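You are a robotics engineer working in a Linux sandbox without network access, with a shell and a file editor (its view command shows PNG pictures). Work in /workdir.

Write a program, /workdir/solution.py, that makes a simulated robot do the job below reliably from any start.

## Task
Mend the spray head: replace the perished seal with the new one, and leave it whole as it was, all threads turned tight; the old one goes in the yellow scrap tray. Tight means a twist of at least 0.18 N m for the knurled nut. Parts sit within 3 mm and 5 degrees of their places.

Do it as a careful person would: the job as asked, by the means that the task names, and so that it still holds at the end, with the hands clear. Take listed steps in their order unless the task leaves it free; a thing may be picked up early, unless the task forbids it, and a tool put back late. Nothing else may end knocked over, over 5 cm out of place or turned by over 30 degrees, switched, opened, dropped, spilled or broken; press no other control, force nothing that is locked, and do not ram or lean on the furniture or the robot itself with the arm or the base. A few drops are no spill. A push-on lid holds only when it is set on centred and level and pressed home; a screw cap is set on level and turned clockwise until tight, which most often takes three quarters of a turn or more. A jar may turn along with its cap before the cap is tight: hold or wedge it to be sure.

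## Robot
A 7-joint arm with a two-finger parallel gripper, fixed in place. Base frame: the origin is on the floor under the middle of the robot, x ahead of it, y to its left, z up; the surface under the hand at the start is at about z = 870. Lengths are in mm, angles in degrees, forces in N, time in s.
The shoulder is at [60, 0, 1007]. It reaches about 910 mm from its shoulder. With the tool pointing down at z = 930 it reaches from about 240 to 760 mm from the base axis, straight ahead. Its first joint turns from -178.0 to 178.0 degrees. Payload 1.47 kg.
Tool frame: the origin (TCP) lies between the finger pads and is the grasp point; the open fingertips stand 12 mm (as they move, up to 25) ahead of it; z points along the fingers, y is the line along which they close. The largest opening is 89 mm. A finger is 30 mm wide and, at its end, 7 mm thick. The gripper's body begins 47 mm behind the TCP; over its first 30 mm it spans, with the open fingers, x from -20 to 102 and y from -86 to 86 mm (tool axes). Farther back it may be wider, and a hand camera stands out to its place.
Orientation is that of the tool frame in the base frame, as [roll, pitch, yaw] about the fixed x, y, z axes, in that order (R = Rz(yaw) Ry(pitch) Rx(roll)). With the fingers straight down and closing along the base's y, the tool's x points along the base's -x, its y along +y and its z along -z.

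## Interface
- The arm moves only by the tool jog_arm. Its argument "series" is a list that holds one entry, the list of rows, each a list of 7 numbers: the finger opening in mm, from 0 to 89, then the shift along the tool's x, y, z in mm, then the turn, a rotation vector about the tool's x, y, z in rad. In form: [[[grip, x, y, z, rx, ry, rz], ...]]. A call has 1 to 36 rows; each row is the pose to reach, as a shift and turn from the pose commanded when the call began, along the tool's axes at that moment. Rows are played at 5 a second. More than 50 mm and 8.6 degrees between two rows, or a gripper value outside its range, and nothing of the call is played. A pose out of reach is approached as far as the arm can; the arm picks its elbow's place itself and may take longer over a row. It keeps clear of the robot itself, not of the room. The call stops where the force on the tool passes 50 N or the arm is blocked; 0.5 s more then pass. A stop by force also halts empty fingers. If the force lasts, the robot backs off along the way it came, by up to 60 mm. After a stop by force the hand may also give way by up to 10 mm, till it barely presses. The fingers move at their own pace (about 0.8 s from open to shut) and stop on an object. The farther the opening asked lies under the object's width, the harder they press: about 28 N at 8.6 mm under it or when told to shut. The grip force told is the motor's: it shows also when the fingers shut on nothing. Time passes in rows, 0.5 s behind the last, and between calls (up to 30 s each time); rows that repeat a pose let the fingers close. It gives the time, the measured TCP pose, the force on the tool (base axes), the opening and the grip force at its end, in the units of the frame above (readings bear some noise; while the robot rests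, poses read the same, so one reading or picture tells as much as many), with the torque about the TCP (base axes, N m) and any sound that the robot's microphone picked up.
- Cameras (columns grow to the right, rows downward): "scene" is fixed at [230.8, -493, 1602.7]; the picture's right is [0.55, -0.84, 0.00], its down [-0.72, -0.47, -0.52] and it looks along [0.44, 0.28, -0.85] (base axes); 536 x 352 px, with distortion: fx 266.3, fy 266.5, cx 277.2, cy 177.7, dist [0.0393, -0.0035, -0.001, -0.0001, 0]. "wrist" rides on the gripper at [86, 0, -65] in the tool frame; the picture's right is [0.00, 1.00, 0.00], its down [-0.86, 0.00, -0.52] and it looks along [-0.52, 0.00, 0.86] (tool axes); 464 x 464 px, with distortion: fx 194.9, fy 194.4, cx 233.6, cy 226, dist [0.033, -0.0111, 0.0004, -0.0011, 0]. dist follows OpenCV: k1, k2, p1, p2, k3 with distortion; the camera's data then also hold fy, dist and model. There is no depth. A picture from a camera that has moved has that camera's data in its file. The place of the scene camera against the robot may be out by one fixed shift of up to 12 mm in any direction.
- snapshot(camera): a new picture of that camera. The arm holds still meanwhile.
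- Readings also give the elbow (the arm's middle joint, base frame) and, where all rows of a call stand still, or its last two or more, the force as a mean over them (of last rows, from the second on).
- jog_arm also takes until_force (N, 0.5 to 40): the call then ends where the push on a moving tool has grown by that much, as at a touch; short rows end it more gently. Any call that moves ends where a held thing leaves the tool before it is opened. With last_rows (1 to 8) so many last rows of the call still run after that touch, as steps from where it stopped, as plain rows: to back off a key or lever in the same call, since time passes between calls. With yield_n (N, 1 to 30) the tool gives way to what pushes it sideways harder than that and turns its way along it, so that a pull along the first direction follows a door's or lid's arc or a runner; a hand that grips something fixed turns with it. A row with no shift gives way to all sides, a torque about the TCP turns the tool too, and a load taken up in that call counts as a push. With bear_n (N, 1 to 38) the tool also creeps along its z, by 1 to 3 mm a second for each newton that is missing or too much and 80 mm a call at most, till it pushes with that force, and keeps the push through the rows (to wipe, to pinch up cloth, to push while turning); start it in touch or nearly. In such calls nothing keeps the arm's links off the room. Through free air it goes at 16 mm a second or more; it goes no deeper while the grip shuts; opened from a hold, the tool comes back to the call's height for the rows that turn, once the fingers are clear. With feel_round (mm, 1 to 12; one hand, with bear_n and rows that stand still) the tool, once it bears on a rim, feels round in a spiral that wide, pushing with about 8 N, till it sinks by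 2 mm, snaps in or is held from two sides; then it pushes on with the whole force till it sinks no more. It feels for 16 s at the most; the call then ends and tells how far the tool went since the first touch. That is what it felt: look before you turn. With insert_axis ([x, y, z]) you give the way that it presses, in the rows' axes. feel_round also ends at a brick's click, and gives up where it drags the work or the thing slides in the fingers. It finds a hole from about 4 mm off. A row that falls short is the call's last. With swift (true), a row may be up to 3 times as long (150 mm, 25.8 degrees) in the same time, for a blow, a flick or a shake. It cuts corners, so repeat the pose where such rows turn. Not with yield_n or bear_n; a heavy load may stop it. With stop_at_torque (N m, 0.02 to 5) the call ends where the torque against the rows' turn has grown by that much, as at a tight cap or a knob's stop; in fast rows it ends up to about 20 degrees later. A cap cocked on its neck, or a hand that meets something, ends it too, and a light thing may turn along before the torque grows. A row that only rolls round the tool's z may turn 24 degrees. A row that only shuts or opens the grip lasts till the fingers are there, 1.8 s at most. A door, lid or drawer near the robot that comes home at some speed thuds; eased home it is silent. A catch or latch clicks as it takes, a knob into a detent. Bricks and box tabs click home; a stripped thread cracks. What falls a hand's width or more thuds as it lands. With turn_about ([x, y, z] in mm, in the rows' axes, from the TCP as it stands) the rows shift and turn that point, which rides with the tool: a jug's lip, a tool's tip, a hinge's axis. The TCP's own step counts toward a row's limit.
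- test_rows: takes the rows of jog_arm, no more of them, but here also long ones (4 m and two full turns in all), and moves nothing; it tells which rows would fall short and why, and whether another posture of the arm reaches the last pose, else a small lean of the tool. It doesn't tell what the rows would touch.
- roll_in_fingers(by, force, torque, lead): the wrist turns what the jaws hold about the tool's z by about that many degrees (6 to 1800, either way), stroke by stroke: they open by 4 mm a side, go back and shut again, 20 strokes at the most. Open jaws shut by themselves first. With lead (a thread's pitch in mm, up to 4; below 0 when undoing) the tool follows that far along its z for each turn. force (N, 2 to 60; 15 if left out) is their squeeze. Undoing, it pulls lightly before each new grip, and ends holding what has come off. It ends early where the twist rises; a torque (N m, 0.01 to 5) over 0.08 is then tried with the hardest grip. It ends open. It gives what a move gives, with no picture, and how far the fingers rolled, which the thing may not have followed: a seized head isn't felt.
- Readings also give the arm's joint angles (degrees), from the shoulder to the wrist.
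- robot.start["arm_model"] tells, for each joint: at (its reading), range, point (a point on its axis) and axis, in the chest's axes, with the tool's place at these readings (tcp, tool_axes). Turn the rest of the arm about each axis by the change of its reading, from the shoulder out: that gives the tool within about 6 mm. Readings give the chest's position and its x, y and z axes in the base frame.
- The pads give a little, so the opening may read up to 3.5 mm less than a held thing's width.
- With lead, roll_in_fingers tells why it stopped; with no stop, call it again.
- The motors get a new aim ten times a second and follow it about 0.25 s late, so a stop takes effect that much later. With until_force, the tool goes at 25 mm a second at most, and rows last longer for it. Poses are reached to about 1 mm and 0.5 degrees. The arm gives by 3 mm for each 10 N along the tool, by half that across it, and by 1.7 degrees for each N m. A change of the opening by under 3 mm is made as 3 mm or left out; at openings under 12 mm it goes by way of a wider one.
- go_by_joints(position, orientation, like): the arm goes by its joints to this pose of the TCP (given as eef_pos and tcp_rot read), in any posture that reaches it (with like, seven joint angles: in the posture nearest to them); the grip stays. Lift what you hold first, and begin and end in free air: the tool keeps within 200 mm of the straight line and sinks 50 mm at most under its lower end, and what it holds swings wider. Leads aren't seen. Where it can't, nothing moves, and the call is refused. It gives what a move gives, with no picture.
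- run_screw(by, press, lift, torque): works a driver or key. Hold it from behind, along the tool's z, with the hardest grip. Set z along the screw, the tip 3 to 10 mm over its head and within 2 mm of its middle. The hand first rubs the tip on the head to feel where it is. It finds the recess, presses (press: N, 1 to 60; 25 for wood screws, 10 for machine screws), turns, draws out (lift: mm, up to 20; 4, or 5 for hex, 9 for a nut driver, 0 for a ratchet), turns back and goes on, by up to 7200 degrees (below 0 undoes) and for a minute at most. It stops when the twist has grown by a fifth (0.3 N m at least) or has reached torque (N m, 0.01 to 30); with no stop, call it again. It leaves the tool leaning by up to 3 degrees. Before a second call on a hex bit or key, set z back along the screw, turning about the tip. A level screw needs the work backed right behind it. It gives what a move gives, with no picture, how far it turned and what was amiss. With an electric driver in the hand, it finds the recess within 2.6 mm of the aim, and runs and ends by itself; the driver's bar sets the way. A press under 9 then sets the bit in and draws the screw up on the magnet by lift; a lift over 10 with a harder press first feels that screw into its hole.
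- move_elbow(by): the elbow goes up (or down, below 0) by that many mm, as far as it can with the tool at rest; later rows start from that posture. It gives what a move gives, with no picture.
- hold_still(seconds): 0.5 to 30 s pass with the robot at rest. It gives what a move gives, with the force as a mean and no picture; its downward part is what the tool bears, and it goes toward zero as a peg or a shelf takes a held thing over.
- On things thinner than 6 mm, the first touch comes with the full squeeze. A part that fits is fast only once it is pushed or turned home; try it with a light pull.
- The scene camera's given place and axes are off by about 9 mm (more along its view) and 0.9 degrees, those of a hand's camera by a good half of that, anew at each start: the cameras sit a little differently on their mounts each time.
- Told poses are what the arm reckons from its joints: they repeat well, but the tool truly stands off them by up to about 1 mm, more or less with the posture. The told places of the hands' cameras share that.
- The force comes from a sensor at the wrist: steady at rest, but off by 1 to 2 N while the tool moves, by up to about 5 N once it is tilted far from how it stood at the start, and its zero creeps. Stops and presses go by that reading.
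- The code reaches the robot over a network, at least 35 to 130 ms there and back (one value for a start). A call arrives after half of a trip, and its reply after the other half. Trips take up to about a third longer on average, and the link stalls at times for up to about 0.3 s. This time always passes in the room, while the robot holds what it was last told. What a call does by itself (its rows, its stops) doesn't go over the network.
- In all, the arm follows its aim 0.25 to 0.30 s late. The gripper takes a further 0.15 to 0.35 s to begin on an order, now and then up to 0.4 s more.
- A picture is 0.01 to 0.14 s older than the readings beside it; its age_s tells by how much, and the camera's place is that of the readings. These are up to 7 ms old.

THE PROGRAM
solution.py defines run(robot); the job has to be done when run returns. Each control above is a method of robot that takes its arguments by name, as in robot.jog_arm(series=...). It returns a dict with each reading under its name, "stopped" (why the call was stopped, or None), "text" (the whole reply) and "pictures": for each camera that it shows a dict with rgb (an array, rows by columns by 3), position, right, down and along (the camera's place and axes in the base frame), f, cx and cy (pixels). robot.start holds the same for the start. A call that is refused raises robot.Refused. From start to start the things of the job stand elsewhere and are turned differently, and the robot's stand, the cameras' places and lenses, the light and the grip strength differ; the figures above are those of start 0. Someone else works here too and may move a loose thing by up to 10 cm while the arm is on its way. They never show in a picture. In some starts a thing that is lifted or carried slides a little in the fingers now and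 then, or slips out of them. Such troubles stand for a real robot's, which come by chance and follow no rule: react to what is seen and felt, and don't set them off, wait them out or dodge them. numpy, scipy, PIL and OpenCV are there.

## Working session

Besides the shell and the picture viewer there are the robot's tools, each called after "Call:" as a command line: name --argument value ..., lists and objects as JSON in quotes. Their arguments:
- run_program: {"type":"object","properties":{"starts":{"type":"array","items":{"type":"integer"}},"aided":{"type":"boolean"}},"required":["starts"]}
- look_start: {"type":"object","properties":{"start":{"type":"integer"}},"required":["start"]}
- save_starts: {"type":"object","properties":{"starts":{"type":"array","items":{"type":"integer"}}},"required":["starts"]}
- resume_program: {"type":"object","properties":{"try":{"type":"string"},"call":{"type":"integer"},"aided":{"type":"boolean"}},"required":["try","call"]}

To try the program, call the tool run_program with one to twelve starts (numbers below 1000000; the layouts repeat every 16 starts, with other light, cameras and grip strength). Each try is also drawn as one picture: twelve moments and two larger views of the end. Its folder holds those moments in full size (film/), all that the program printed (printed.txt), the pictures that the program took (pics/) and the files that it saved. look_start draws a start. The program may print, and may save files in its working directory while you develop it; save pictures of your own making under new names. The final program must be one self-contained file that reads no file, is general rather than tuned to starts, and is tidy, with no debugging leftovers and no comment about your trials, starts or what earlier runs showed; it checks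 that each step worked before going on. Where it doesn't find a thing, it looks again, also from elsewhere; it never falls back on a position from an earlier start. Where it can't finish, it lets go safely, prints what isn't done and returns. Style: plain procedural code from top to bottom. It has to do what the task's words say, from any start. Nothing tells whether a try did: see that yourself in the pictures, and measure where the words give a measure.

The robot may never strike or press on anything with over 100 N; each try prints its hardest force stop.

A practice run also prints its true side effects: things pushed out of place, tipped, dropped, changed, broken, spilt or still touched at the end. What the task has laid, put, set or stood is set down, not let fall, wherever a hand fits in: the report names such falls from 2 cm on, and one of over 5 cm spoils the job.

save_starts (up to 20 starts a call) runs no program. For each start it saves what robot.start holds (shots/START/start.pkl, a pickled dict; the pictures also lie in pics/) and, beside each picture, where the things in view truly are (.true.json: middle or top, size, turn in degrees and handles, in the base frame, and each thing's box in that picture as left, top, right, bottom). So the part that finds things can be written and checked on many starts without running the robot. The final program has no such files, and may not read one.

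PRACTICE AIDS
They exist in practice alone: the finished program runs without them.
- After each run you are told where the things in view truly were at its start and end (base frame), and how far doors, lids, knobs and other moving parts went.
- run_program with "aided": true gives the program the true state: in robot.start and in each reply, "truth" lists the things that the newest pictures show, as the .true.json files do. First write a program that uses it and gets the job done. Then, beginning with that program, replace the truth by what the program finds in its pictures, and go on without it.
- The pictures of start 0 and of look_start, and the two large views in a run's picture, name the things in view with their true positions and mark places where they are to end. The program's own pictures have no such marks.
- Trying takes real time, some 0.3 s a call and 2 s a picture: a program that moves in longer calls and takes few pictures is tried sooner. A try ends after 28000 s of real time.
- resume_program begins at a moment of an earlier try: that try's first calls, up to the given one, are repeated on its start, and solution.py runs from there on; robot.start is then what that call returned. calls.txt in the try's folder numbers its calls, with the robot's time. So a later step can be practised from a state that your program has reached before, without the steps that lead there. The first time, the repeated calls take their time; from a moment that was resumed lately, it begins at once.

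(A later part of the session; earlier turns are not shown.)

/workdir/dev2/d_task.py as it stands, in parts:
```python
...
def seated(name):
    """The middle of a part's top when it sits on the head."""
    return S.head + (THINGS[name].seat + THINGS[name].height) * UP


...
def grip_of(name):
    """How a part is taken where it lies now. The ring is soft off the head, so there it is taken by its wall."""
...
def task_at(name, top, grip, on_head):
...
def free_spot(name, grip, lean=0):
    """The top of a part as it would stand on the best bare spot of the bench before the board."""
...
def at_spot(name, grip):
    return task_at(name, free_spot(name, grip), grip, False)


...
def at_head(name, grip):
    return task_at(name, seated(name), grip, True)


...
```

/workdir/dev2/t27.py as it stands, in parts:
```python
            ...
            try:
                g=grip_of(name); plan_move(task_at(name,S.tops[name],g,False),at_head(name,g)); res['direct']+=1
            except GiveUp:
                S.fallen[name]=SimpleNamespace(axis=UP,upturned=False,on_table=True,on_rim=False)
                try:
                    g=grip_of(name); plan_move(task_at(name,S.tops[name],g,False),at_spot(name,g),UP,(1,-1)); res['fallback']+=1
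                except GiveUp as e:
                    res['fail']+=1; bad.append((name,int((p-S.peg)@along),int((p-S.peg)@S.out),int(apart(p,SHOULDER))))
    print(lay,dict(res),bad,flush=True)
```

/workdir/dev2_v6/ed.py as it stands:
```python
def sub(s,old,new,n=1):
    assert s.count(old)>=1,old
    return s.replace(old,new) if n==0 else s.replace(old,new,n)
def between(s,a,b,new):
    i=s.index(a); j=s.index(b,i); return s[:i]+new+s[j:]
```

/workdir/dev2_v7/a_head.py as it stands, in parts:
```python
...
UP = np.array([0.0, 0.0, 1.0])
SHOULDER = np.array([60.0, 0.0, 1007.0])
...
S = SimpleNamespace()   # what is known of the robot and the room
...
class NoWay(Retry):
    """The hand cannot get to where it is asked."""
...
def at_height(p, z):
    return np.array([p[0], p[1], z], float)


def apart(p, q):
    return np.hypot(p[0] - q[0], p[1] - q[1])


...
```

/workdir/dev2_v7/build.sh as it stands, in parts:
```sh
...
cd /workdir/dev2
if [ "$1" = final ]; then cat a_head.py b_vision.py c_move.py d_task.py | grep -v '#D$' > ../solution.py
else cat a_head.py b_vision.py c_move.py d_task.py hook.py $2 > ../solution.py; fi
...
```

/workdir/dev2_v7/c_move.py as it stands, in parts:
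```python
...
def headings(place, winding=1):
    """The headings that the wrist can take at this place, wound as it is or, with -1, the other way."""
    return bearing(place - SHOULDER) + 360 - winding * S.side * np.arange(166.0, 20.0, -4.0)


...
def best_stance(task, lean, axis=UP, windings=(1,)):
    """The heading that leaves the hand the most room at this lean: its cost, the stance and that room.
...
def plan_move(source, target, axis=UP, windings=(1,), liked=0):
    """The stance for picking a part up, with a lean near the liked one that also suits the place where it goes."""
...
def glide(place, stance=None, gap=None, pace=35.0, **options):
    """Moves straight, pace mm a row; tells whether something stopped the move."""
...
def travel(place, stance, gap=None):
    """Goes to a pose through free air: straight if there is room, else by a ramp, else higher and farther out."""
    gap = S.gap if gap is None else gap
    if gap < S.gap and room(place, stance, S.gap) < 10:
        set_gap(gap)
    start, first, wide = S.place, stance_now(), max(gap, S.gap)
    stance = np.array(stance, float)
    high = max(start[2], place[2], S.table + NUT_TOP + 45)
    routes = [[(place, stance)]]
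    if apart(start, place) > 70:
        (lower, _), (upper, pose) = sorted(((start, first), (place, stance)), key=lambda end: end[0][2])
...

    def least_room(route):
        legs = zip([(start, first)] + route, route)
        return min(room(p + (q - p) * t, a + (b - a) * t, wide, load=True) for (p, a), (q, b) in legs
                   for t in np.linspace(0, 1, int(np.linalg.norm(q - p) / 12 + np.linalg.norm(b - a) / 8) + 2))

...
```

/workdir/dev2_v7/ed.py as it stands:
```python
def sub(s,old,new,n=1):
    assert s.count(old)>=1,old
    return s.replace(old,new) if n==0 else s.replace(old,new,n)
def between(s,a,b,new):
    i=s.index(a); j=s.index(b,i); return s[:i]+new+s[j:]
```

Call:
run_program --starts '[212,217,219,215]' --aided true

```text
start 212: the program ran to its end; ended at 580 s after 329 calls; force stops 0; side effects: none; picture: runs/049_start212/film.png
truly, at the start (base frame, mm): spray head middle [644.0, -148.0, 926.0], turned -121.0 degrees; new seal middle [567.0, -267.0, 891.0], turned -135.0 degrees; spray plate middle [644.0, -148.0, 950.0], turned -121.0 degrees; guard ring middle [644.0, -148.0, 955.0], turned -121.0 degrees; knurled nut middle [644.0, -148.0, 968.0], turned -121.0 degrees; yellow scrap tray top [488.0, -297.0, 882.0], turned -135.0 degrees; repair board middle [605.0, -180.0, 882.0], turned -135.0 degrees; scrap tray middle [488.0, -297.0, 887.0], turned -135.0 degrees; steel parts dish middle [318.0, -318.0, 891.0], turned -135.0 degrees
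truly, at the end (base frame, mm): spray head middle [642.0, -150.0, 926.0], turned -122.0 degrees; spray plate middle [642.0, -150.0, 950.0], turned -131.0 degrees; guard ring middle [641.0, -150.0, 955.0], turned -122.0 degrees; knurled nut middle [642.0, -150.0, 968.0], turned -60.0 degrees; perished seal middle [484.0, -299.0, 886.0], turned 172.0 degrees; yellow scrap tray top [487.0, -298.0, 882.0], turned -135.0 degrees; repair board middle [604.0, -181.0, 882.0], turned -135.0 degrees; scrap tray middle [487.0, -298.0, 887.0], turned -135.0 degrees; laundry plug fuse drawer middle [820.0, -269.0, 1030.0], slid to -0.0 (shut 0.0, open 135.0); urn lid knob drawer middle [820.0, -269.0, 1115.0], slid to 0.0 (shut 0.0, open 135.0); laundry control knob drawer middle [693.0, -396.0, 1030.0], slid to 0.0 (shut 0.0, open 135.0); peeler control knob drawer middle [820.0, -269.0, 1200.0], slid to 0.0 (shut 0.0, open 135.0); urn control knob drawer middle [693.0, -396.0, 1115.0], slid to -0.0 (shut 0.0, open 135.0); peeler hose tail drawer middle [693.0, -396.0, 1200.0], slid to 0.0 (shut 0.0, open 135.0); steel parts dish middle [318.0, -318.0, 891.0], turned -135.0 degrees; laundry sealing ring drawer middle [948.0, -141.0, 1030.0], slid to 0.0 (shut 0.0, open 135.0)
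truly, parts that move: peeler table foot drawer slides from 0 (shut) to 135 (open) mm: 0 at the start, 0 to 0 on the way, 0 at the end; urn plug fuse drawer slides from 0 (shut) to 135 (open) mm: 0 at the start, 0 to 0 on the way, 0 at the end; peeler hose tail drawer slides from 0 (shut) to 135 (open) mm: 0 at the start, 0 to 0 on the way, 0 at the end; urn control knob drawer slides from 0 (shut) to 135 (open) mm: -0 at the start, -0 to -0 on the way, -0 at the end; laundry plug fuse drawer slides from 0 (shut) to 135 (open) mm: -0 at the start, -0 to -0 on the way, -0 at the end; urn lid knob drawer slides from 0 (shut) to 135 (open) mm: 0 at the start, 0 to 0 on the way, 0 at the end; laundry control knob drawer slides from 0 (shut) to 135 (open) mm: 0 at the start, 0 to 0 on the way, 0 at the end; peeler control knob drawer slides from 0 (shut) to 135 (open) mm: 0 at the start, 0 to 0 on the way, 0 at the end
['ring', 'plate']
rig: the way is blocked
rig: the way is blocked
The spray head is mended.
t 579.9 real 1673 cpu 17

start 217: the program ran to its end; ended at 567 s after 323 calls; force stops 0; side effects: none; picture: runs/049_start217/film.png
truly, at the start (base frame, mm): spray head middle [617.0, -90.0, 926.0], turned -131.0 degrees; new seal middle [567.0, -197.0, 891.0], turned -135.0 degrees; spray plate middle [617.0, -90.0, 950.0], turned -131.0 degrees; guard ring middle [617.0, -90.0, 955.0], turned -131.0 degrees; knurled nut middle [617.0, -90.0, 968.0], turned -131.0 degrees; yellow scrap tray top [496.0, -154.0, 882.0], turned 148.0 degrees; steel parts dish middle [318.0, -247.0, 891.0], turned -135.0 degrees; peeler table foot drawer middle [566.0, -453.0, 1200.0], slid to 0.0 (shut 0.0, open 135.0); urn plug fuse drawer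 middle [566.0, -453.0, 1115.0], slid to 0.0 (shut 0.0, open 135.0); sink table foot drawer middle [566.0, -453.0, 1285.0], slid to 0.0 (shut 0.0, open 135.0); peeler tap washer drawer middle [438.0, -580.0, 1200.0], slid to 0.0 (shut 0.0, open 135.0); urn tap aerator drawer middle [438.0, -580.0, 1115.0], slid to 0.0 (shut 0.0, open 135.0); laundry table foot drawer middle [566.0, -453.0, 1030.0], slid to 0.0 (shut 0.0, open 135.0); scrap tray middle [496.0, -154.0, 887.0], turned 148.0 degrees; sink control knob drawer middle [438.0, -580.0, 1285.0], slid to -0.0 (shut 0.0, open 135.0); lamp starter middle [425.0, -580.0, 1028.0], turned 100.0 degrees
truly, at the end (base frame, mm): spray head middle [615.0, -88.0, 926.0], turned -132.0 degrees; spray plate middle [616.0, -88.0, 950.0], turned -138.0 degrees; guard ring middle [615.0, -88.0, 955.0], turned -138.0 degrees; knurled nut middle [615.0, -88.0, 968.0], turned -85.0 degrees; perished seal middle [497.0, -155.0, 886.0], turned -130.0 degrees; yellow scrap tray top [496.0, -154.0, 882.0], turned 148.0 degrees; repair board middle [604.0, -109.0, 882.0], turned -135.0 degrees; scrap tray middle [496.0, -154.0, 887.0], turned 148.0 degrees; laundry plug fuse drawer middle [820.0, -198.0, 1030.0], slid to -0.0 (shut 0.0, open 135.0); urn lid knob drawer middle [820.0, -198.0, 1115.0], slid to 0.0 (shut 0.0, open 135.0); laundry control knob drawer middle [693.0, -325.0, 1030.0], slid to 0.0 (shut 0.0, open 135.0); urn control knob drawer middle [693.0, -325.0, 1115.0], slid to -0.0 (shut 0.0, open 135.0); steel parts dish middle [318.0, -247.0, 891.0], turned -135.0 degrees; peeler control knob drawer middle [820.0, -198.0, 1200.0], slid to 0.0 (shut 0.0, open 135.0); peeler hose tail drawer middle [693.0, -325.0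, 1200.0], slid to 0.0 (shut 0.0, open 135.0); sink sealing ring drawer middle [820.0, -198.0, 1285.0], slid to -0.0 (shut 0.0, open 135.0)
truly, parts that move: peeler table foot drawer slides from 0 (shut) to 135 (open) mm: 0 at the start, 0 to 0 on the way, 0 at the end; urn plug fuse drawer slides from 0 (shut) to 135 (open) mm: 0 at the start, 0 to 0 on the way, 0 at the end; sink table foot drawer slides from 0 (shut) to 135 (open) mm: 0 at the start, 0 to 0 on the way, 0 at the end; peeler tap washer drawer slides from 0 (shut) to 135 (open) mm: 0 at the start, 0 to 0 on the way, 0 at the end; urn tap aerator drawer slides from 0 (shut) to 135 (open) mm: 0 at the start, 0 to 0 on the way, 0 at the end; laundry table foot drawer slides from 0 (shut) to 135 (open) mm: 0 at the start, 0 to 0 on the way, 0 at the end; sink control knob drawer slides from 0 (shut) to 135 (open) mm: -0 at the start, -0 to -0 on the way, -0 at the end; peeler hose tail drawer slides from 0 (shut) to 135 (open) mm: 0 at the start, 0 to 0 on the way, 0 at the end
['ring', 'nut']
rig: the way is blocked
rig: the way is blocked
The spray head is mended.
t 566.6 real 1624 cpu 19

start 219: the program ran to its end; ended at 526 s after 310 calls; force stops 0; side effects: none; picture: runs/049_start219/film.png
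truly, at the start (base frame, mm): spray head middle [555.0, 65.0, 926.0], turned -107.0 degrees; new seal middle [590.0, -88.0, 891.0], turned -90.0 degrees; spray plate middle [555.0, 65.0, 950.0], turned -107.0 degrees; guard ring middle [555.0, 65.0, 955.0], turned -107.0 degrees; knurled nut middle [555.0, 65.0, 968.0], turned -107.0 degrees; yellow scrap tray top [555.0, -165.0, 882.0], turned -90.0 degrees; steel parts dish middle [450.0, -300.0, 891.0], turned -90.0 degrees; scrap tray middle [555.0, -165.0, 887.0], turned -90.0 degrees; repair board middle [555.0, 0.0, 882.0], turned -90.0 degrees; urn plug fuse drawer middle [770.0, -270.0, 1115.0], slid to 0.0 (shut 0.0, open 135.0); peeler table foot drawer middle [770.0, -270.0, 1200.0], slid to 0.0 (shut 0.0, open 135.0); laundry table foot drawer middle [770.0, -270.0, 1030.0], slid to 0.0 (shut 0.0, open 135.0); urn control knob drawer middle [770.0, -90.0, 1115.0], slid to -0.0 (shut 0.0, open 135.0); sink table foot drawer middle [770.0, -270.0, 1285.0], slid to 0.0 (shut 0.0, open 135.0); peeler hose tail drawer middle [770.0, -90.0, 1200.0], slid to 0.0 (shut 0.0, open 135.0); laundry control knob drawer middle [770.0, -90.0, 1030.0], slid to 0.0 (shut 0.0, open 135.0)
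truly, at the end (base frame, mm): spray head middle [558.0, 64.0, 926.0], turned -107.0 degrees; spray plate middle [558.0, 64.0, 950.0], turned -110.0 degrees; guard ring middle [558.0, 64.0, 955.0], turned -109.0 degrees; knurled nut middle [558.0, 64.0, 968.0], turned -56.0 degrees; perished seal middle [556.0, -166.0, 886.0], turned -58.0 degrees; yellow scrap tray top [556.0, -165.0, 882.0], turned -90.0 degrees; repair board middle [556.0, 0.0, 882.0], turned -90.0 degrees; scrap tray middle [556.0, -165.0, 887.0], turned -90.0 degrees; laundry plug fuse drawer middle [770.0, 90.0, 1030.0], slid to -0.0 (shut 0.0, open 135.0); urn lid knob drawer middle [770.0, 90.0, 1115.0], slid to 0.0 (shut 0.0, open 135.0); peeler control knob drawer middle [770.0, 90.0, 1200.0], slid to 0.0 (shut 0.0, open 135.0); laundry control knob drawer middle [770.0, -90.0, 1030.0], slid to 0.0 (shut 0.0, open 135.0); urn control knob drawer middle [770.0, -90.0, 1115.0], slid to -0.0 (shut 0.0, open 135.0); laundry sealing ring drawer middle [770.0, 270.0, 1030.0], slid to 0.0 (shut 0.0, open 135.0); peeler hose tail drawer middle [770.0, -90.0, 1200.0], slid to 0.0 (shut 0.0, open 135.0); urn sealing ring drawer middle [770.0, 270.0, 1115.0], slid to 0.0 (shut 0.0, open 135.0)
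truly, parts that move: urn plug fuse drawer slides from 0 (shut) to 135 (open) mm: 0 at the start, 0 to 0 on the way, 0 at the end; peeler table foot drawer slides from 0 (shut) to 135 (open) mm: 0 at the start, 0 to 0 on the way, 0 at the end; laundry table foot drawer slides from 0 (shut) to 135 (open) mm: 0 at the start, 0 to 0 on the way, 0 at the end; urn control knob drawer slides from 0 (shut) to 135 (open) mm: -0 at the start, -0 to -0 on the way, -0 at the end; sink table foot drawer slides from 0 (shut) to 135 (open) mm: 0 at the start, 0 to 0 on the way, 0 at the end; peeler hose tail drawer slides from 0 (shut) to 135 (open) mm: 0 at the start, 0 to 0 on the way, 0 at the end; laundry control knob drawer slides from 0 (shut) to 135 (open) mm: 0 at the start, 0 to 0 on the way, 0 at the end; sink hose tail drawer slides from 0 (shut) to 135 (open) mm: 0 at the start, 0 to 0 on the way, 0 at the end
['ring', 'disc']
rig: no place
rig: the way is blocked
The spray head is mended.
t 525.9 real 1564 cpu 15

start 215: the program ran to its end; ended at 583 s after 324 calls; force stops 0; side effects: none; picture: runs/049_start215/film.png
truly, at the start (base frame, mm): spray head middle [675.0, -250.0, 926.0], turned -125.0 degrees; new seal middle [602.0, -373.0, 891.0], turned -135.0 degrees; spray plate middle [675.0, -250.0, 950.0], turned -125.0 degrees; guard ring middle [675.0, -250.0, 955.0], turned -125.0 degrees; knurled nut middle [675.0, -250.0, 968.0], turned -125.0 degrees; yellow scrap tray top [521.0, -305.0, 882.0], turned -112.0 degrees; scrap tray middle [521.0, -305.0, 887.0], turned -112.0 degrees; steel parts dish middle [354.0, -424.0, 891.0], turned -135.0 degrees; repair board middle [640.0, -286.0, 882.0], turned -135.0 degrees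; peeler hose tail drawer middle [728.0, -502.0, 1200.0], slid to 0.0 (shut 0.0, open 135.0); peeler table foot drawer middle [601.0, -629.0, 1200.0], slid to 0.0 (shut 0.0, open 135.0); urn control knob drawer middle [728.0, -502.0, 1115.0], slid to -0.0 (shut 0.0, open 135.0); urn plug fuse drawer middle [601.0, -629.0, 1115.0], slid to 0.0 (shut 0.0, open 135.0); sink hose tail drawer middle [728.0, -502.0, 1285.0], slid to 0.0 (shut 0.0, open 135.0); sink table foot drawer middle [601.0, -629.0, 1285.0], slid to 0.0 (shut 0.0, open 135.0); table foot middle [623.0, -595.0, 1029.0], turned 114.0 degrees
truly, at the end (base frame, mm): spray head middle [675.0, -251.0, 926.0], turned -125.0 degrees; spray plate middle [675.0, -252.0, 950.0], turned -134.0 degrees; guard ring middle [675.0, -252.0, 955.0], turned -137.0 degrees; knurled nut middle [675.0, -251.0, 968.0], turned -74.0 degrees; perished seal middle [521.0, -307.0, 886.0], turned -172.0 degrees; yellow scrap tray top [521.0, -305.0, 882.0], turned -112.0 degrees; repair board middle [640.0, -287.0, 882.0], turned -135.0 degrees; scrap tray middle [521.0, -305.0, 887.0], turned -112.0 degrees; laundry plug fuse drawer middle [856.0, -375.0, 1030.0], slid to -0.0 (shut 0.0, open 135.0); urn lid knob drawer middle [856.0, -375.0, 1115.0], slid to 0.0 (shut 0.0, open 135.0); laundry control knob drawer middle [728.0, -502.0, 1030.0], slid to 0.0 (shut 0.0, open 135.0); peeler control knob drawer middle [856.0, -375.0, 1200.0], slid to 0.0 (shut 0.0, open 135.0); urn control knob drawer middle [728.0, -502.0, 1115.0], slid to -0.0 (shut 0.0, open 135.0); peeler hose tail drawer middle [728.0, -502.0, 1200.0], slid to 0.0 (shut 0.0, open 135.0); steel parts dish middle [354.0, -424.0, 891.0], turned -135.0 degrees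; laundry sealing ring drawer middle [983.0, -248.0, 1030.0], slid to 0.0 (shut 0.0, open 135.0)
truly, parts that move: peeler hose tail drawer slides from 0 (shut) to 135 (open) mm: 0 at the start, 0 to 0 on the way, 0 at the end; peeler table foot drawer slides from 0 (shut) to 135 (open) mm: 0 at the start, 0 to 0 on the way, 0 at the end; urn control knob drawer slides from 0 (shut) to 135 (open) mm: -0 at the start, -0 to -0 on the way, -0 at the end; urn plug fuse drawer slides from 0 (shut) to 135 (open) mm: 0 at the start, 0 to 0 on the way, 0 at the end; sink hose tail drawer slides from 0 (shut) to 135 (open) mm: 0 at the start, 0 to 0 on the way, 0 at the end; sink table foot drawer slides from 0 (shut) to 135 (open) mm: 0 at the start, 0 to 0 on the way, 0 at the end; laundry plug fuse drawer slides from 0 (shut) to 135 (open) mm: -0 at the start, -0 to -0 on the way, -0 at the end; urn lid knob drawer slides from 0 (shut) to 135 (open) mm: 0 at the start, 0 to 0 on the way, 0 at the end
['ring', 'nut']
rig: the way is blocked
rig: the way is blocked
The spray head is mended.
t 582.9 real 1623 cpu 17
```

```bash
cd /workdir/dev2; python3 - <<'E'
from ed import *
s=open('c_move.py').read()
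s=sub(s,'''    """Goes to a pose through free air: straight if there is room, else by a ramp, else higher and farther out."""
''','''    """Goes to a pose through free air.

    It goes straight if there is room, else by a ramp, else higher and farther out, else by turning in the open.
    """
''')
s=sub(s,'''
    def least_room(route):
''','''    in_the_open = at_height((S.head + S.peg) / 2 + 170 * S.out, high)
    for near, far in product((0, 70), repeat=2):
        routes.append([(at_height(start + near * S.out, high), first), (in_the_open, first * [1, 0]),
                       (in_the_open, stance * [1, 0]), (at_height(place + far * S.out, high), stance), (place, stance)])

    def least_room(route):
''')
open('c_move.py','w').write(s)
s=open('t27.py').read()
s=sub(s,"rng=np","""def glide(*a,**k): return False
def set_gap(g): pass
def stance_now(): return np.array(S.stance,float)
def go(name,st):
    g=grip_of(name); p=task_at(name,S.tops[name],g,False)[0](st)[1]
    S.place=S.head+160*UP+40*S.out; S.stance=np.array([min(headings(S.place),key=astray),8.]); S.gap=70
    travel(p,st,g.open)
    S.place,S.stance,S.gap=p,np.array(st,float),g.squeeze
    t=free_spot(name,g,st[1]) if name in S.fallen else seated(name)
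    task=task_at(name,t,g,name not in S.fallen); s2=best_stance(task,st[1])[1]
    try: travel(task[0](s2)[1],s2)
    except NoWay: raise NoWay('back')
rng=np""")
s=sub(s,"g=grip_of(name); plan_move(task_at(name,S.tops[name],g,False),at_head(name,g)); res['direct']+=1\n","g=grip_of(name); go(name,plan_move(task_at(name,S.tops[name],g,False),at_head(name,g))); res['direct']+=1\n            except NoWay as e: res['blocked']+=1; bad.append(('D',str(e)[:4],name,int((p-S.peg)@along),int((p-S.peg)@S.out)))\n")
s=sub(s,"g=grip_of(name); plan_move(task_at(name,S.tops[name],g,False),at_spot(name,g),UP,(1,-1)); res['fallback']+=1\n","g=grip_of(name); go(name,plan_move(task_at(name,S.tops[name],g,False),at_spot(name,g),UP,(1,-1))); res['fallback']+=1\n                except NoWay as e: res['blocked']+=1; bad.append(('F',str(e)[:4],name,int((p-S.peg)@along),int((p-S.peg)@S.out)))\n")
s=sub(s,"; bad.append((name,int((p-S.peg)@along),int((p-S.peg)@S.out),int(apart(p,SHOULDER))))","")
open('t29.py','w').write(s)
E
(timeout 560 python3 t29.py 0 > /tmp/a.txt 2>&1 &); timeout 560 python3 t29.py 1 > /tmp/b.txt 2>&1; sleep 15; cat /tmp/a.txt /tmp/b.txt | cut -c1-220
```

```text
2 {'direct': 36, 'fail': 1} []
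14 {'direct': 37, 'fallback': 3, 'blocked': 1} [('D', 'the ', 'nut', 245, 124)]
8 {'direct': 33, 'fallback': 4, 'fail': 3, 'blocked': 1} [('D', 'the ', 'nut', 259, 148)]
10 {'direct': 42, 'fallback': 1, 'blocked': 1} [('D', 'the ', 'plate', 268, 231)]
12 {'direct': 36, 'blocked': 3, 'fallback': 1} [('D', 'the ', 'disc', 263, 183), ('F', 'the ', 'new seal', 81, -59), ('D', 'the ', 'new seal', 44, -36)]
4 {'direct': 31, 'fail': 6, 'fallback': 3, 'blocked': 2} [('D', 'the ', 'nut', 243, 127), ('D', 'the ', 'new seal', 67, 0)]
6 {'direct': 38, 'blocked': 4, 'fail': 2} [('D', 'the ', 'ring', 229, 134), ('D', 'the ', 'ring', 220, 258), ('D', 'the ', 'ring', 232, 228), ('D', 'the ', 'new seal', 58, -26)]
1 {'direct': 38, 'fallback': 2, 'fail': 1, 'blocked': 2} [('D', 'the ', 'new seal', 88, -28), ('D', 'the ', 'new seal', 84, -26)]
5 {'direct': 43, 'blocked': 1, 'fail': 1} [('D', 'the ', 'ring', 289, 142)]
9 {'direct': 33, 'fallback': 1, 'blocked': 1, 'fail': 4} [('D', 'the ', 'nut', 56, 110)]
11 {'direct': 29, 'fallback': 9} []
13 {'blocked': 3, 'fallback': 6, 'direct': 35, 'fail': 1} [('D', 'the ', 'ring', 211, 96), ('D', 'the ', 'ring', 208, 237), ('D', 'the ', 'ring', 234, 228)]
15 {'direct': 35, 'fallback': 2, 'fail': 4, 'blocked': 1} [('D', 'the ', 'new seal', 44, -29)]
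7 {'direct': 43, 'fallback': 2, 'blocked': 1} [('D', 'the ', 'plate', 243, 123)]
3 {'direct': 52, 'fallback': 3} []
```

```bash
cd /workdir/dev2; ls -la; cat build.sh; wc -l *.py
```

```text
total 308
drwxr-xr-x  2 agent agent  4096 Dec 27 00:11 .
drwxr-xr-x 17 agent agent  4096 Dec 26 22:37 ..
-rw-r--r--  1 agent agent  6354 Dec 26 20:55 a_head.py
-rw-r--r--  1 agent agent 13006 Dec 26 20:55 b_vision.py
-rwxr-xr-x  1 agent agent   278 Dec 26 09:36 build.sh
-rw-r--r--  1 agent agent 10877 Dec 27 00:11 c_move.py
-rw-r--r--  1 agent agent   340 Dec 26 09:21 cal0.pkl
-rw-r--r--  1 agent agent   340 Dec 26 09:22 cal11.pkl
-rw-r--r--  1 agent agent   340 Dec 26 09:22 cal12.pkl
-rw-r--r--  1 agent agent   340 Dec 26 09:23 cal14.pkl
-rw-r--r--  1 agent agent   228 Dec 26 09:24 cal2.pkl
-rw-r--r--  1 agent agent 39063 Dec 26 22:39 d_task.py
-rw-r--r--  1 agent agent   200 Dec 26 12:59 ed.py
-rw-r--r--  1 agent agent  1402 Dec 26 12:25 fallen.py
-rw-r--r--  1 agent agent  3135 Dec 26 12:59 hook.py
-rwxr-xr-x  1 agent agent   110 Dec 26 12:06 lg
-rw-r--r--  1 agent agent  1504 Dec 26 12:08 off.py
-rw-r--r--  1 agent agent   799 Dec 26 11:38 slide.py
-rw-r--r--  1 agent agent  1935 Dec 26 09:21 t1.py
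-rw-r--r--  1 agent agent   847 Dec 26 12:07 t10.py
-rw-r--r--  1 agent agent   795 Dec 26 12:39 t11.py
-rw-r--r--  1 agent agent  1200 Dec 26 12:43 t12.py
-rw-r--r--  1 agent agent  1334 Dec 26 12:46 t13.py
-rw-r--r--  1 agent agent  1006 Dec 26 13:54 t14.py
-rw-r--r--  1 agent agent   649 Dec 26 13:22 t15.py
-rw-r--r--  1 agent agent  1256 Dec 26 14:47 t16.py
-rw-r--r--  1 agent agent   747 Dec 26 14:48 t17.py
-rw-r--r--  1 agent agent   811 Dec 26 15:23 t18.py
-rw-r--r--  1 agent agent  1112 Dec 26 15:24 t19.py
-rw-r--r--  1 agent agent  2048 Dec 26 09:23 t2.py
-rw-r--r--  1 agent agent  1639 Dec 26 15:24 t20.py
-rw-r--r--  1 agent agent  1707 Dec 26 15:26 t21.py
-rw-r--r--  1 agent agent   478 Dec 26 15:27 t22.py
-rw-r--r--  1 agent agent   646 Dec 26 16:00 t23.py
-rw-r--r--  1 agent agent   581 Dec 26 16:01 t24.py
-rw-r--r--  1 agent agent   460 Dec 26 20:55 t25.py
-rw-r--r--  1 agent agent  2806 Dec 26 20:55 t26.py
-rw-r--r--  1 agent agent  1959 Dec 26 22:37 t27.py
-rw-r--r--  1 agent agent   845 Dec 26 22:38 t28.py
-rw-r--r--  1 agent agent  2742 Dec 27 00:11 t29.py
-rw-r--r--  1 agent agent  2074 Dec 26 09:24 t3.py
-rw-r--r--  1 agent agent  1101 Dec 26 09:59 t4.py
-rw-r--r--  1 agent agent  1390 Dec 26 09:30 t5.py
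-rw-r--r--  1 agent agent  1160 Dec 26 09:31 t6.py
-rw-r--r--  1 agent agent  1856 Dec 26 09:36 t7.py
-rw-r--r--  1 agent agent  1566 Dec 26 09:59 t8.py
-rw-r--r--  1 agent agent   594 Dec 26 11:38 t9.py
-rw-r--r--  1 agent agent  3770 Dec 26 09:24 vis0.py
-rw-r--r--  1 agent agent  3098 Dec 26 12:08 x_drop.py
-rw-r--r--  1 agent agent  1574 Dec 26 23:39 x_edge.py
-rw-r--r--  1 agent agent   975 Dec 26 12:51 x_inject.py
-rw-r--r--  1 agent agent  1447 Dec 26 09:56 x_post.py
-rw-r--r--  1 agent agent  1954 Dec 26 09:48 x_probe.py
-rw-r--r--  1 agent agent   371 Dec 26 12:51 x_r1.py
-rw-r--r--  1 agent agent   849 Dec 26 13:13 x_r2.py
-rw-r--r--  1 agent agent   609 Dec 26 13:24 x_r3.py
-rw-r--r--  1 agent agent   899 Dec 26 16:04 x_r4.py
-rw-r--r--  1 agent agent  1005 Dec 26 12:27 x_reach.py
-rw-r--r--  1 agent agent  3017 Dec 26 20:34 x_rim.py
-rw-r--r--  1 agent agent  3082 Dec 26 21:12 x_rim2.py
-rw-r--r--  1 agent agent    74 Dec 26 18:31 x_s1.py
-rw-r--r--  1 agent agent   400 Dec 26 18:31 x_s2.py
#!/bin/bash
cd /workdir/dev2
if [ "$1" = final ]; then cat a_head.py b_vision.py c_move.py d_task.py | grep -v '#D$' > ../solution.py
else cat a_head.py b_vision.py c_move.py d_task.py hook.py $2 > ../solution.py; fi
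python3 -m py_compile ../solution.py && wc -l ../solution.py
   142 a_head.py
   249 b_vision.py
   230 c_move.py
   953 d_task.py
     5 ed.py
    29 fallen.py
    47 hook.py
    24 off.py
    15 slide.py
    30 t1.py
    12 t10.py
    11 t11.py
    19 t12.py
    22 t13.py
    18 t14.py
    12 t15.py
    21 t16.py
    16 t17.py
    14 t18.py
    23 t19.py
    35 t2.py
    27 t20.py
    28 t21.py
    11 t22.py
    11 t23.py
     9 t24.py
    10 t25.py
    47 t26.py
    27 t27.py
    12 t28.py
    41 t29.py
    35 t3.py
    17 t4.py
    14 t5.py
    15 t6.py
    27 t7.py
    26 t8.py
    11 t9.py
    63 vis0.py
    59 x_drop.py
    36 x_edge.py
    18 x_inject.py
    27 x_post.py
    35 x_probe.py
    10 x_r1.py
    23 x_r2.py
    12 x_r3.py
    19 x_r4.py
    17 x_reach.py
    59 x_rim.py
    60 x_rim2.py
     4 x_s1.py
    17 x_s2.py
  2754 total
```

```bash
cd /workdir/dev2; cat c_move.py
```

```text
# ---------------------------------------------------------------- room for the hand

def mark(name, centre, z_top, half=(0, 0), radius=0, yaw=0, z_foot=0, wall=0):
    """Notes an obstacle: an upright box with round corners, hollow if it has a wall."""
    S.solids[name] = [centre[0], centre[1], yaw, *half, radius, z_foot, z_top, wall]


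def distances(points, skip=()):
    """How far each point lies from the nearest obstacle."""
    rows = [row for name, row in S.solids.items() if name not in skip]
    if not rows:
        return np.full(len(points), 1000.0)
    x, y, yaw, half_x, half_y, radius, z_foot, z_top, wall = np.array(rows, float).T[:, :, None]
    offset = (points[:, 0] - x + 1j * (points[:, 1] - y)) * np.exp(-1j * np.radians(yaw))

    def beyond(a, b):
        return np.hypot(np.maximum(a, 0), np.maximum(b, 0)) + np.minimum(np.maximum(a, b), 0)

    flat = beyond(abs(offset.real) - half_x, abs(offset.imag) - half_y) - radius
    flat = np.where(wall > 0, abs(flat + wall / 2) - wall / 2, flat)
    return beyond(flat, np.maximum(z_foot - points[:, 2], points[:, 2] - z_top)).min(0)


def hand_balls(gap):
    """The hand and wrist as balls (x, y, z, radius) in the tool frame."""
    y, z = gap / 2, fingertip(gap)
    balls = [(90, b, -68, 21) for b in (-28, 0, 28)] + [(55, 0, -90, 30)]
    balls += [(0, 0, c, 45) for c in range(-115, -320, -20)]
    balls += [(-41, b, c, 15) for b in (-9, 9) for c in (-82, -104, -126)]
    for side in (1, -1):
        balls += [(a, side * (y + 3.5), z - 3.5, 3.5) for a in (-11.5, 0, 11.5)]
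        balls += [(a, side * (y + 6), z - c, 6) for a in (-9, 9) for c in (14, 26, 38)]
        balls += [(0, side * max(y + 22, 35), c, 20) for c in (-45, -65, -85)]
    return np.array(balls, float)


def room(place, stance, gap, skip=(), load=False, over_table=15):
    """How far the hand, with its load if asked, is from touching anything or from its reach's end."""
    axes, balls = tool_axes(stance), hand_balls(gap)
    centres, radii = place + balls[:, :3] @ axes.T, balls[:, 3]
    floor = (centres[:, 2] - radii)[radii > 10].min() - S.table - over_table
    if load and S.held:
        part = THINGS[S.held]
        rim = np.c_[circle(part.radius - 2, 10)[:, :2], np.full(10, 2 - part.height)]
        centres, radii = np.r_[centres, place + axes @ S.hold + rim], np.r_[radii, np.full(10, 2)]
    wrist = place - 247 * axes[:, 2] - SHOULDER
    inward = axes[:, 2] * (wrist @ axes[:, 2]) - wrist
    stretch = 655 - np.linalg.norm(wrist + 76 * inward / np.linalg.norm(inward))
    return min((distances(centres, skip) - radii).min(), floor, stretch, apart(place, SHOULDER) - 215)


def headings(place, winding=1):
    """The headings that the wrist can take at this place, wound as it is or, with -1, the other way."""
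    return bearing(place - SHOULDER) + 360 - winding * S.side * np.arange(166.0, 20.0, -4.0)


def astray(heading):
    """How far the camera is turned from facing away from the cabinet."""
    return abs((heading - bearing(S.out) + 180) % 360 - 180)


def best_stance(task, lean, axis=UP, windings=(1,)):
    """The heading that leaves the hand the most room at this lean: its cost, the stance and that room.

    A task is (a function that gives its TCP places for a stance, opening, obstacles to skip).
    The fingers are to close at right angles to the part's axis.
    """
    places, gap, skip = task
    options = []
    for winding in windings:
        for heading in headings(places((0, 0))[0], winding):
            free = min(room(p, (heading, lean), gap, skip) for p in places((heading, lean)))
            cost = 0.4 * max(10 - free, 0) ** 2 + 0.03 * astray(heading) + 250 * (axis @ compass(heading + 90)) ** 2
            options.append((cost + 10 * (winding < 0), (heading, lean), free))
    return min(options)


def plan_move(source, target, axis=UP, windings=(1,), liked=0):
    """The stance for picking a part up, with a lean near the liked one that also suits the place where it goes."""
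    best = (np.inf, None, 0)
    for off, lean in sorted((abs(lean - liked), lean) for lean in range(0, 36, 3)):
        cost, stance, free = best_stance(source, lean, axis, windings)
        later_cost, _, later_free = best_stance(target, lean)
        best = min(best, (0.5 * off + cost + later_cost, stance, min(free, later_free)))
        if best[0] < 0.5 * (off + 3):
            break
    note('stance', np.round(best[1]).tolist(), 'room', best[2])  #D
    if best[2] < -4:
        raise GiveUp('there is no room for the hand')
    return best[1]


def widest_swing(places, gap):
    """The widest free range of headings at the head, with as little lean as will do: low, high, lean."""
    best = (0, 0, 0)
    for lean in range(0, 21, 5):
        run = []
        for heading in headings(S.head):
            free = min(room(p, (heading, lean), gap, ('stack',)) for p in places((heading, lean)))
            run = (run + [heading])[-31:] if free > 7 else []
            if run and abs(run[-1] - run[0]) > best[1] - best[0]:
                best = (min(run), max(run), lean)
        if best[1] - best[0] >= 28:
            break
    return best


# ---------------------------------------------------------------- moving

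def measured():
    reading = S.reading
    return np.array(reading['eef_pos'], float), Rotation.from_euler('xyz', reading['tcp_rot'], True).as_matrix()


def stance_now():
    """The stance that the arm was last told, its heading wound as the wrist is."""
    heading = bearing(S.axes[:, 1]) + 90
    wound = bearing(S.place - SHOULDER) + 360 - S.reading['joint angles'][6]
    return np.array([heading + 360 * round((wound - heading) / 360), -np.degrees(np.arcsin(S.axes[2, 0]))])


def relative(place, axes):
    """A pose as a shift and a turn from the one that the arm was last told."""
    return np.r_[S.axes.T @ (place - S.place), Rotation.from_matrix(S.axes.T @ axes).as_rotvec()]


def in_reach(poses):
    """Whether the arm can go through these poses (TCP place, stance), one after the other."""
    rows = [[float(S.gap), *map(float, relative(place, tool_axes(stance)))] for place, stance in poses]
    dbg.calls += 1  #D
    return 'every row is in reach' in S.robot.test_rows(series=[rows])['text']


def jog(steps, **options):
    """Plays steps (opening, TCP place, tool axes); tells whether something stopped them."""
    moves = np.array([relative(place, axes) for _, place, axes in steps])
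    rows = [[float(step[0]), *map(float, move)] for step, move in zip(steps, moves)]
    S.reading = S.robot.jog_arm(series=[rows], **options)
    reached, told = relative(*measured()), moves[-1]
    stopped, short = bool(S.reading['stopped']), 'out of reach' in S.reading['text']
    if short:
        told = reached
    elif stopped:
        path = np.vstack([np.linspace(a, b, 40) for a, b in zip(np.r_[np.zeros((1, 6)), moves], moves)])
        told = path[np.linalg.norm((path - reached) * [1, 1, 1, 100, 100, 100], axis=1).argmin()]
    trace(rows, options, reached - told)  #D
    if np.linalg.norm(S.reading['ft_force']) < 1.5:
        told = told + 0.3 * (reached - told)
    S.place, S.axes = S.place + S.axes @ told[:3], S.axes @ Rotation.from_rotvec(told[3:]).as_matrix()
    S.gap = steps[-1][0]
    if S.held and not gripping():
        name, S.held = S.held, None
        S.tops[name] = at_height(S.place, S.table + THINGS[name].height)
        S.lost.add(name)
        raise Retry(f'the {name} slipped out of the fingers')
    if short:
        lift_elbow()
        raise NoWay('the arm fell short')
    return stopped


def lift_elbow():
    """With the elbow on top, the joints stay clear of their end stops."""
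    S.reading = S.robot.move_elbow(by=200)
    trace([[S.gap]], {}, np.zeros(6))  #D


def gripping():
    return S.reading['grip_force'] > 1.5 and 'left' not in str(S.reading['stopped'])


def glide(place, stance=None, gap=None, pace=35.0, **options):
    """Moves straight, pace mm a row; tells whether something stopped the move."""
    start, first = S.place, stance_now()
    S.stance = np.array(S.stance if stance is None else stance, float)
    gap = S.gap if gap is None else gap
    count = int(max(np.linalg.norm(place - start) / pace, np.linalg.norm(S.stance - first) / 7.5)) + 1
    steps = [(gap, start + (place - start) * k / count, tool_axes(first + (S.stance - first) * k / count))
             for k in range(1, count + 1)]
    return any(jog(steps[k:k + 22], **options) for k in range(0, count, 22))


def set_gap(gap):
    jog([(gap, S.place, S.axes)])


def travel(place, stance, gap=None):
    """Goes to a pose through free air.

    It goes straight if there is room, else by a ramp, else higher and farther out, else by turning in the open.
    """
    gap = S.gap if gap is None else gap
    if gap < S.gap and room(place, stance, S.gap) < 10:
        set_gap(gap)
    start, first, wide = S.place, stance_now(), max(gap, S.gap)
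    stance = np.array(stance, float)
    high = max(start[2], place[2], S.table + NUT_TOP + 45)
    routes = [[(place, stance)]]
    if apart(start, place) > 70:
        (lower, _), (upper, pose) = sorted(((start, first), (place, stance)), key=lambda end: end[0][2])
        routes.append([(upper + 70 * compass(bearing(lower - upper)), pose), (place, stance)])
    for near, far in sorted(product((0, 30, 70, 120), repeat=2), key=sum):
        routes.append([(at_height(start + near * S.out, high), first),
                       (at_height(place + far * S.out, high), stance), (place, stance)])
    in_the_open = at_height((S.head + S.peg) / 2 + 170 * S.out, high)
    for near, far in product((0, 70), repeat=2):
        routes.append([(at_height(start + near * S.out, high), first), (in_the_open, first * [1, 0]),
                       (in_the_open, stance * [1, 0]), (at_height(place + far * S.out, high), stance), (place, stance)])

    def least_room(route):
        legs = zip([(start, first)] + route, route)
        return min(room(p + (q - p) * t, a + (b - a) * t, wide, load=True) for (p, a), (q, b) in legs
                   for t in np.linspace(0, 1, int(np.linalg.norm(q - p) / 12 + np.linalg.norm(b - a) / 8) + 2))

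    needed = min(10, room(start, first, wide, load=True), room(place, stance, wide, load=True)) - 0.7
    route = next((r for r in routes if least_room(r) > needed), None) or max(routes, key=least_room)
    note('travel', len(route), 'needed', needed, 'has', least_room(route))  #D
    if least_room(route) < min(-5, room(start, first, wide, load=True) - 1):
        raise NoWay('the way is blocked')
    for k, (point, pose) in enumerate(route):
        if k == len(route) - 1 or np.linalg.norm(point - S.place) + np.linalg.norm(pose - S.stance) > 1:
            if glide(point, pose, gap):
                raise Retry('the hand met something on its way')


def rise(height):
    glide(S.place + height * UP, pace=12)
```

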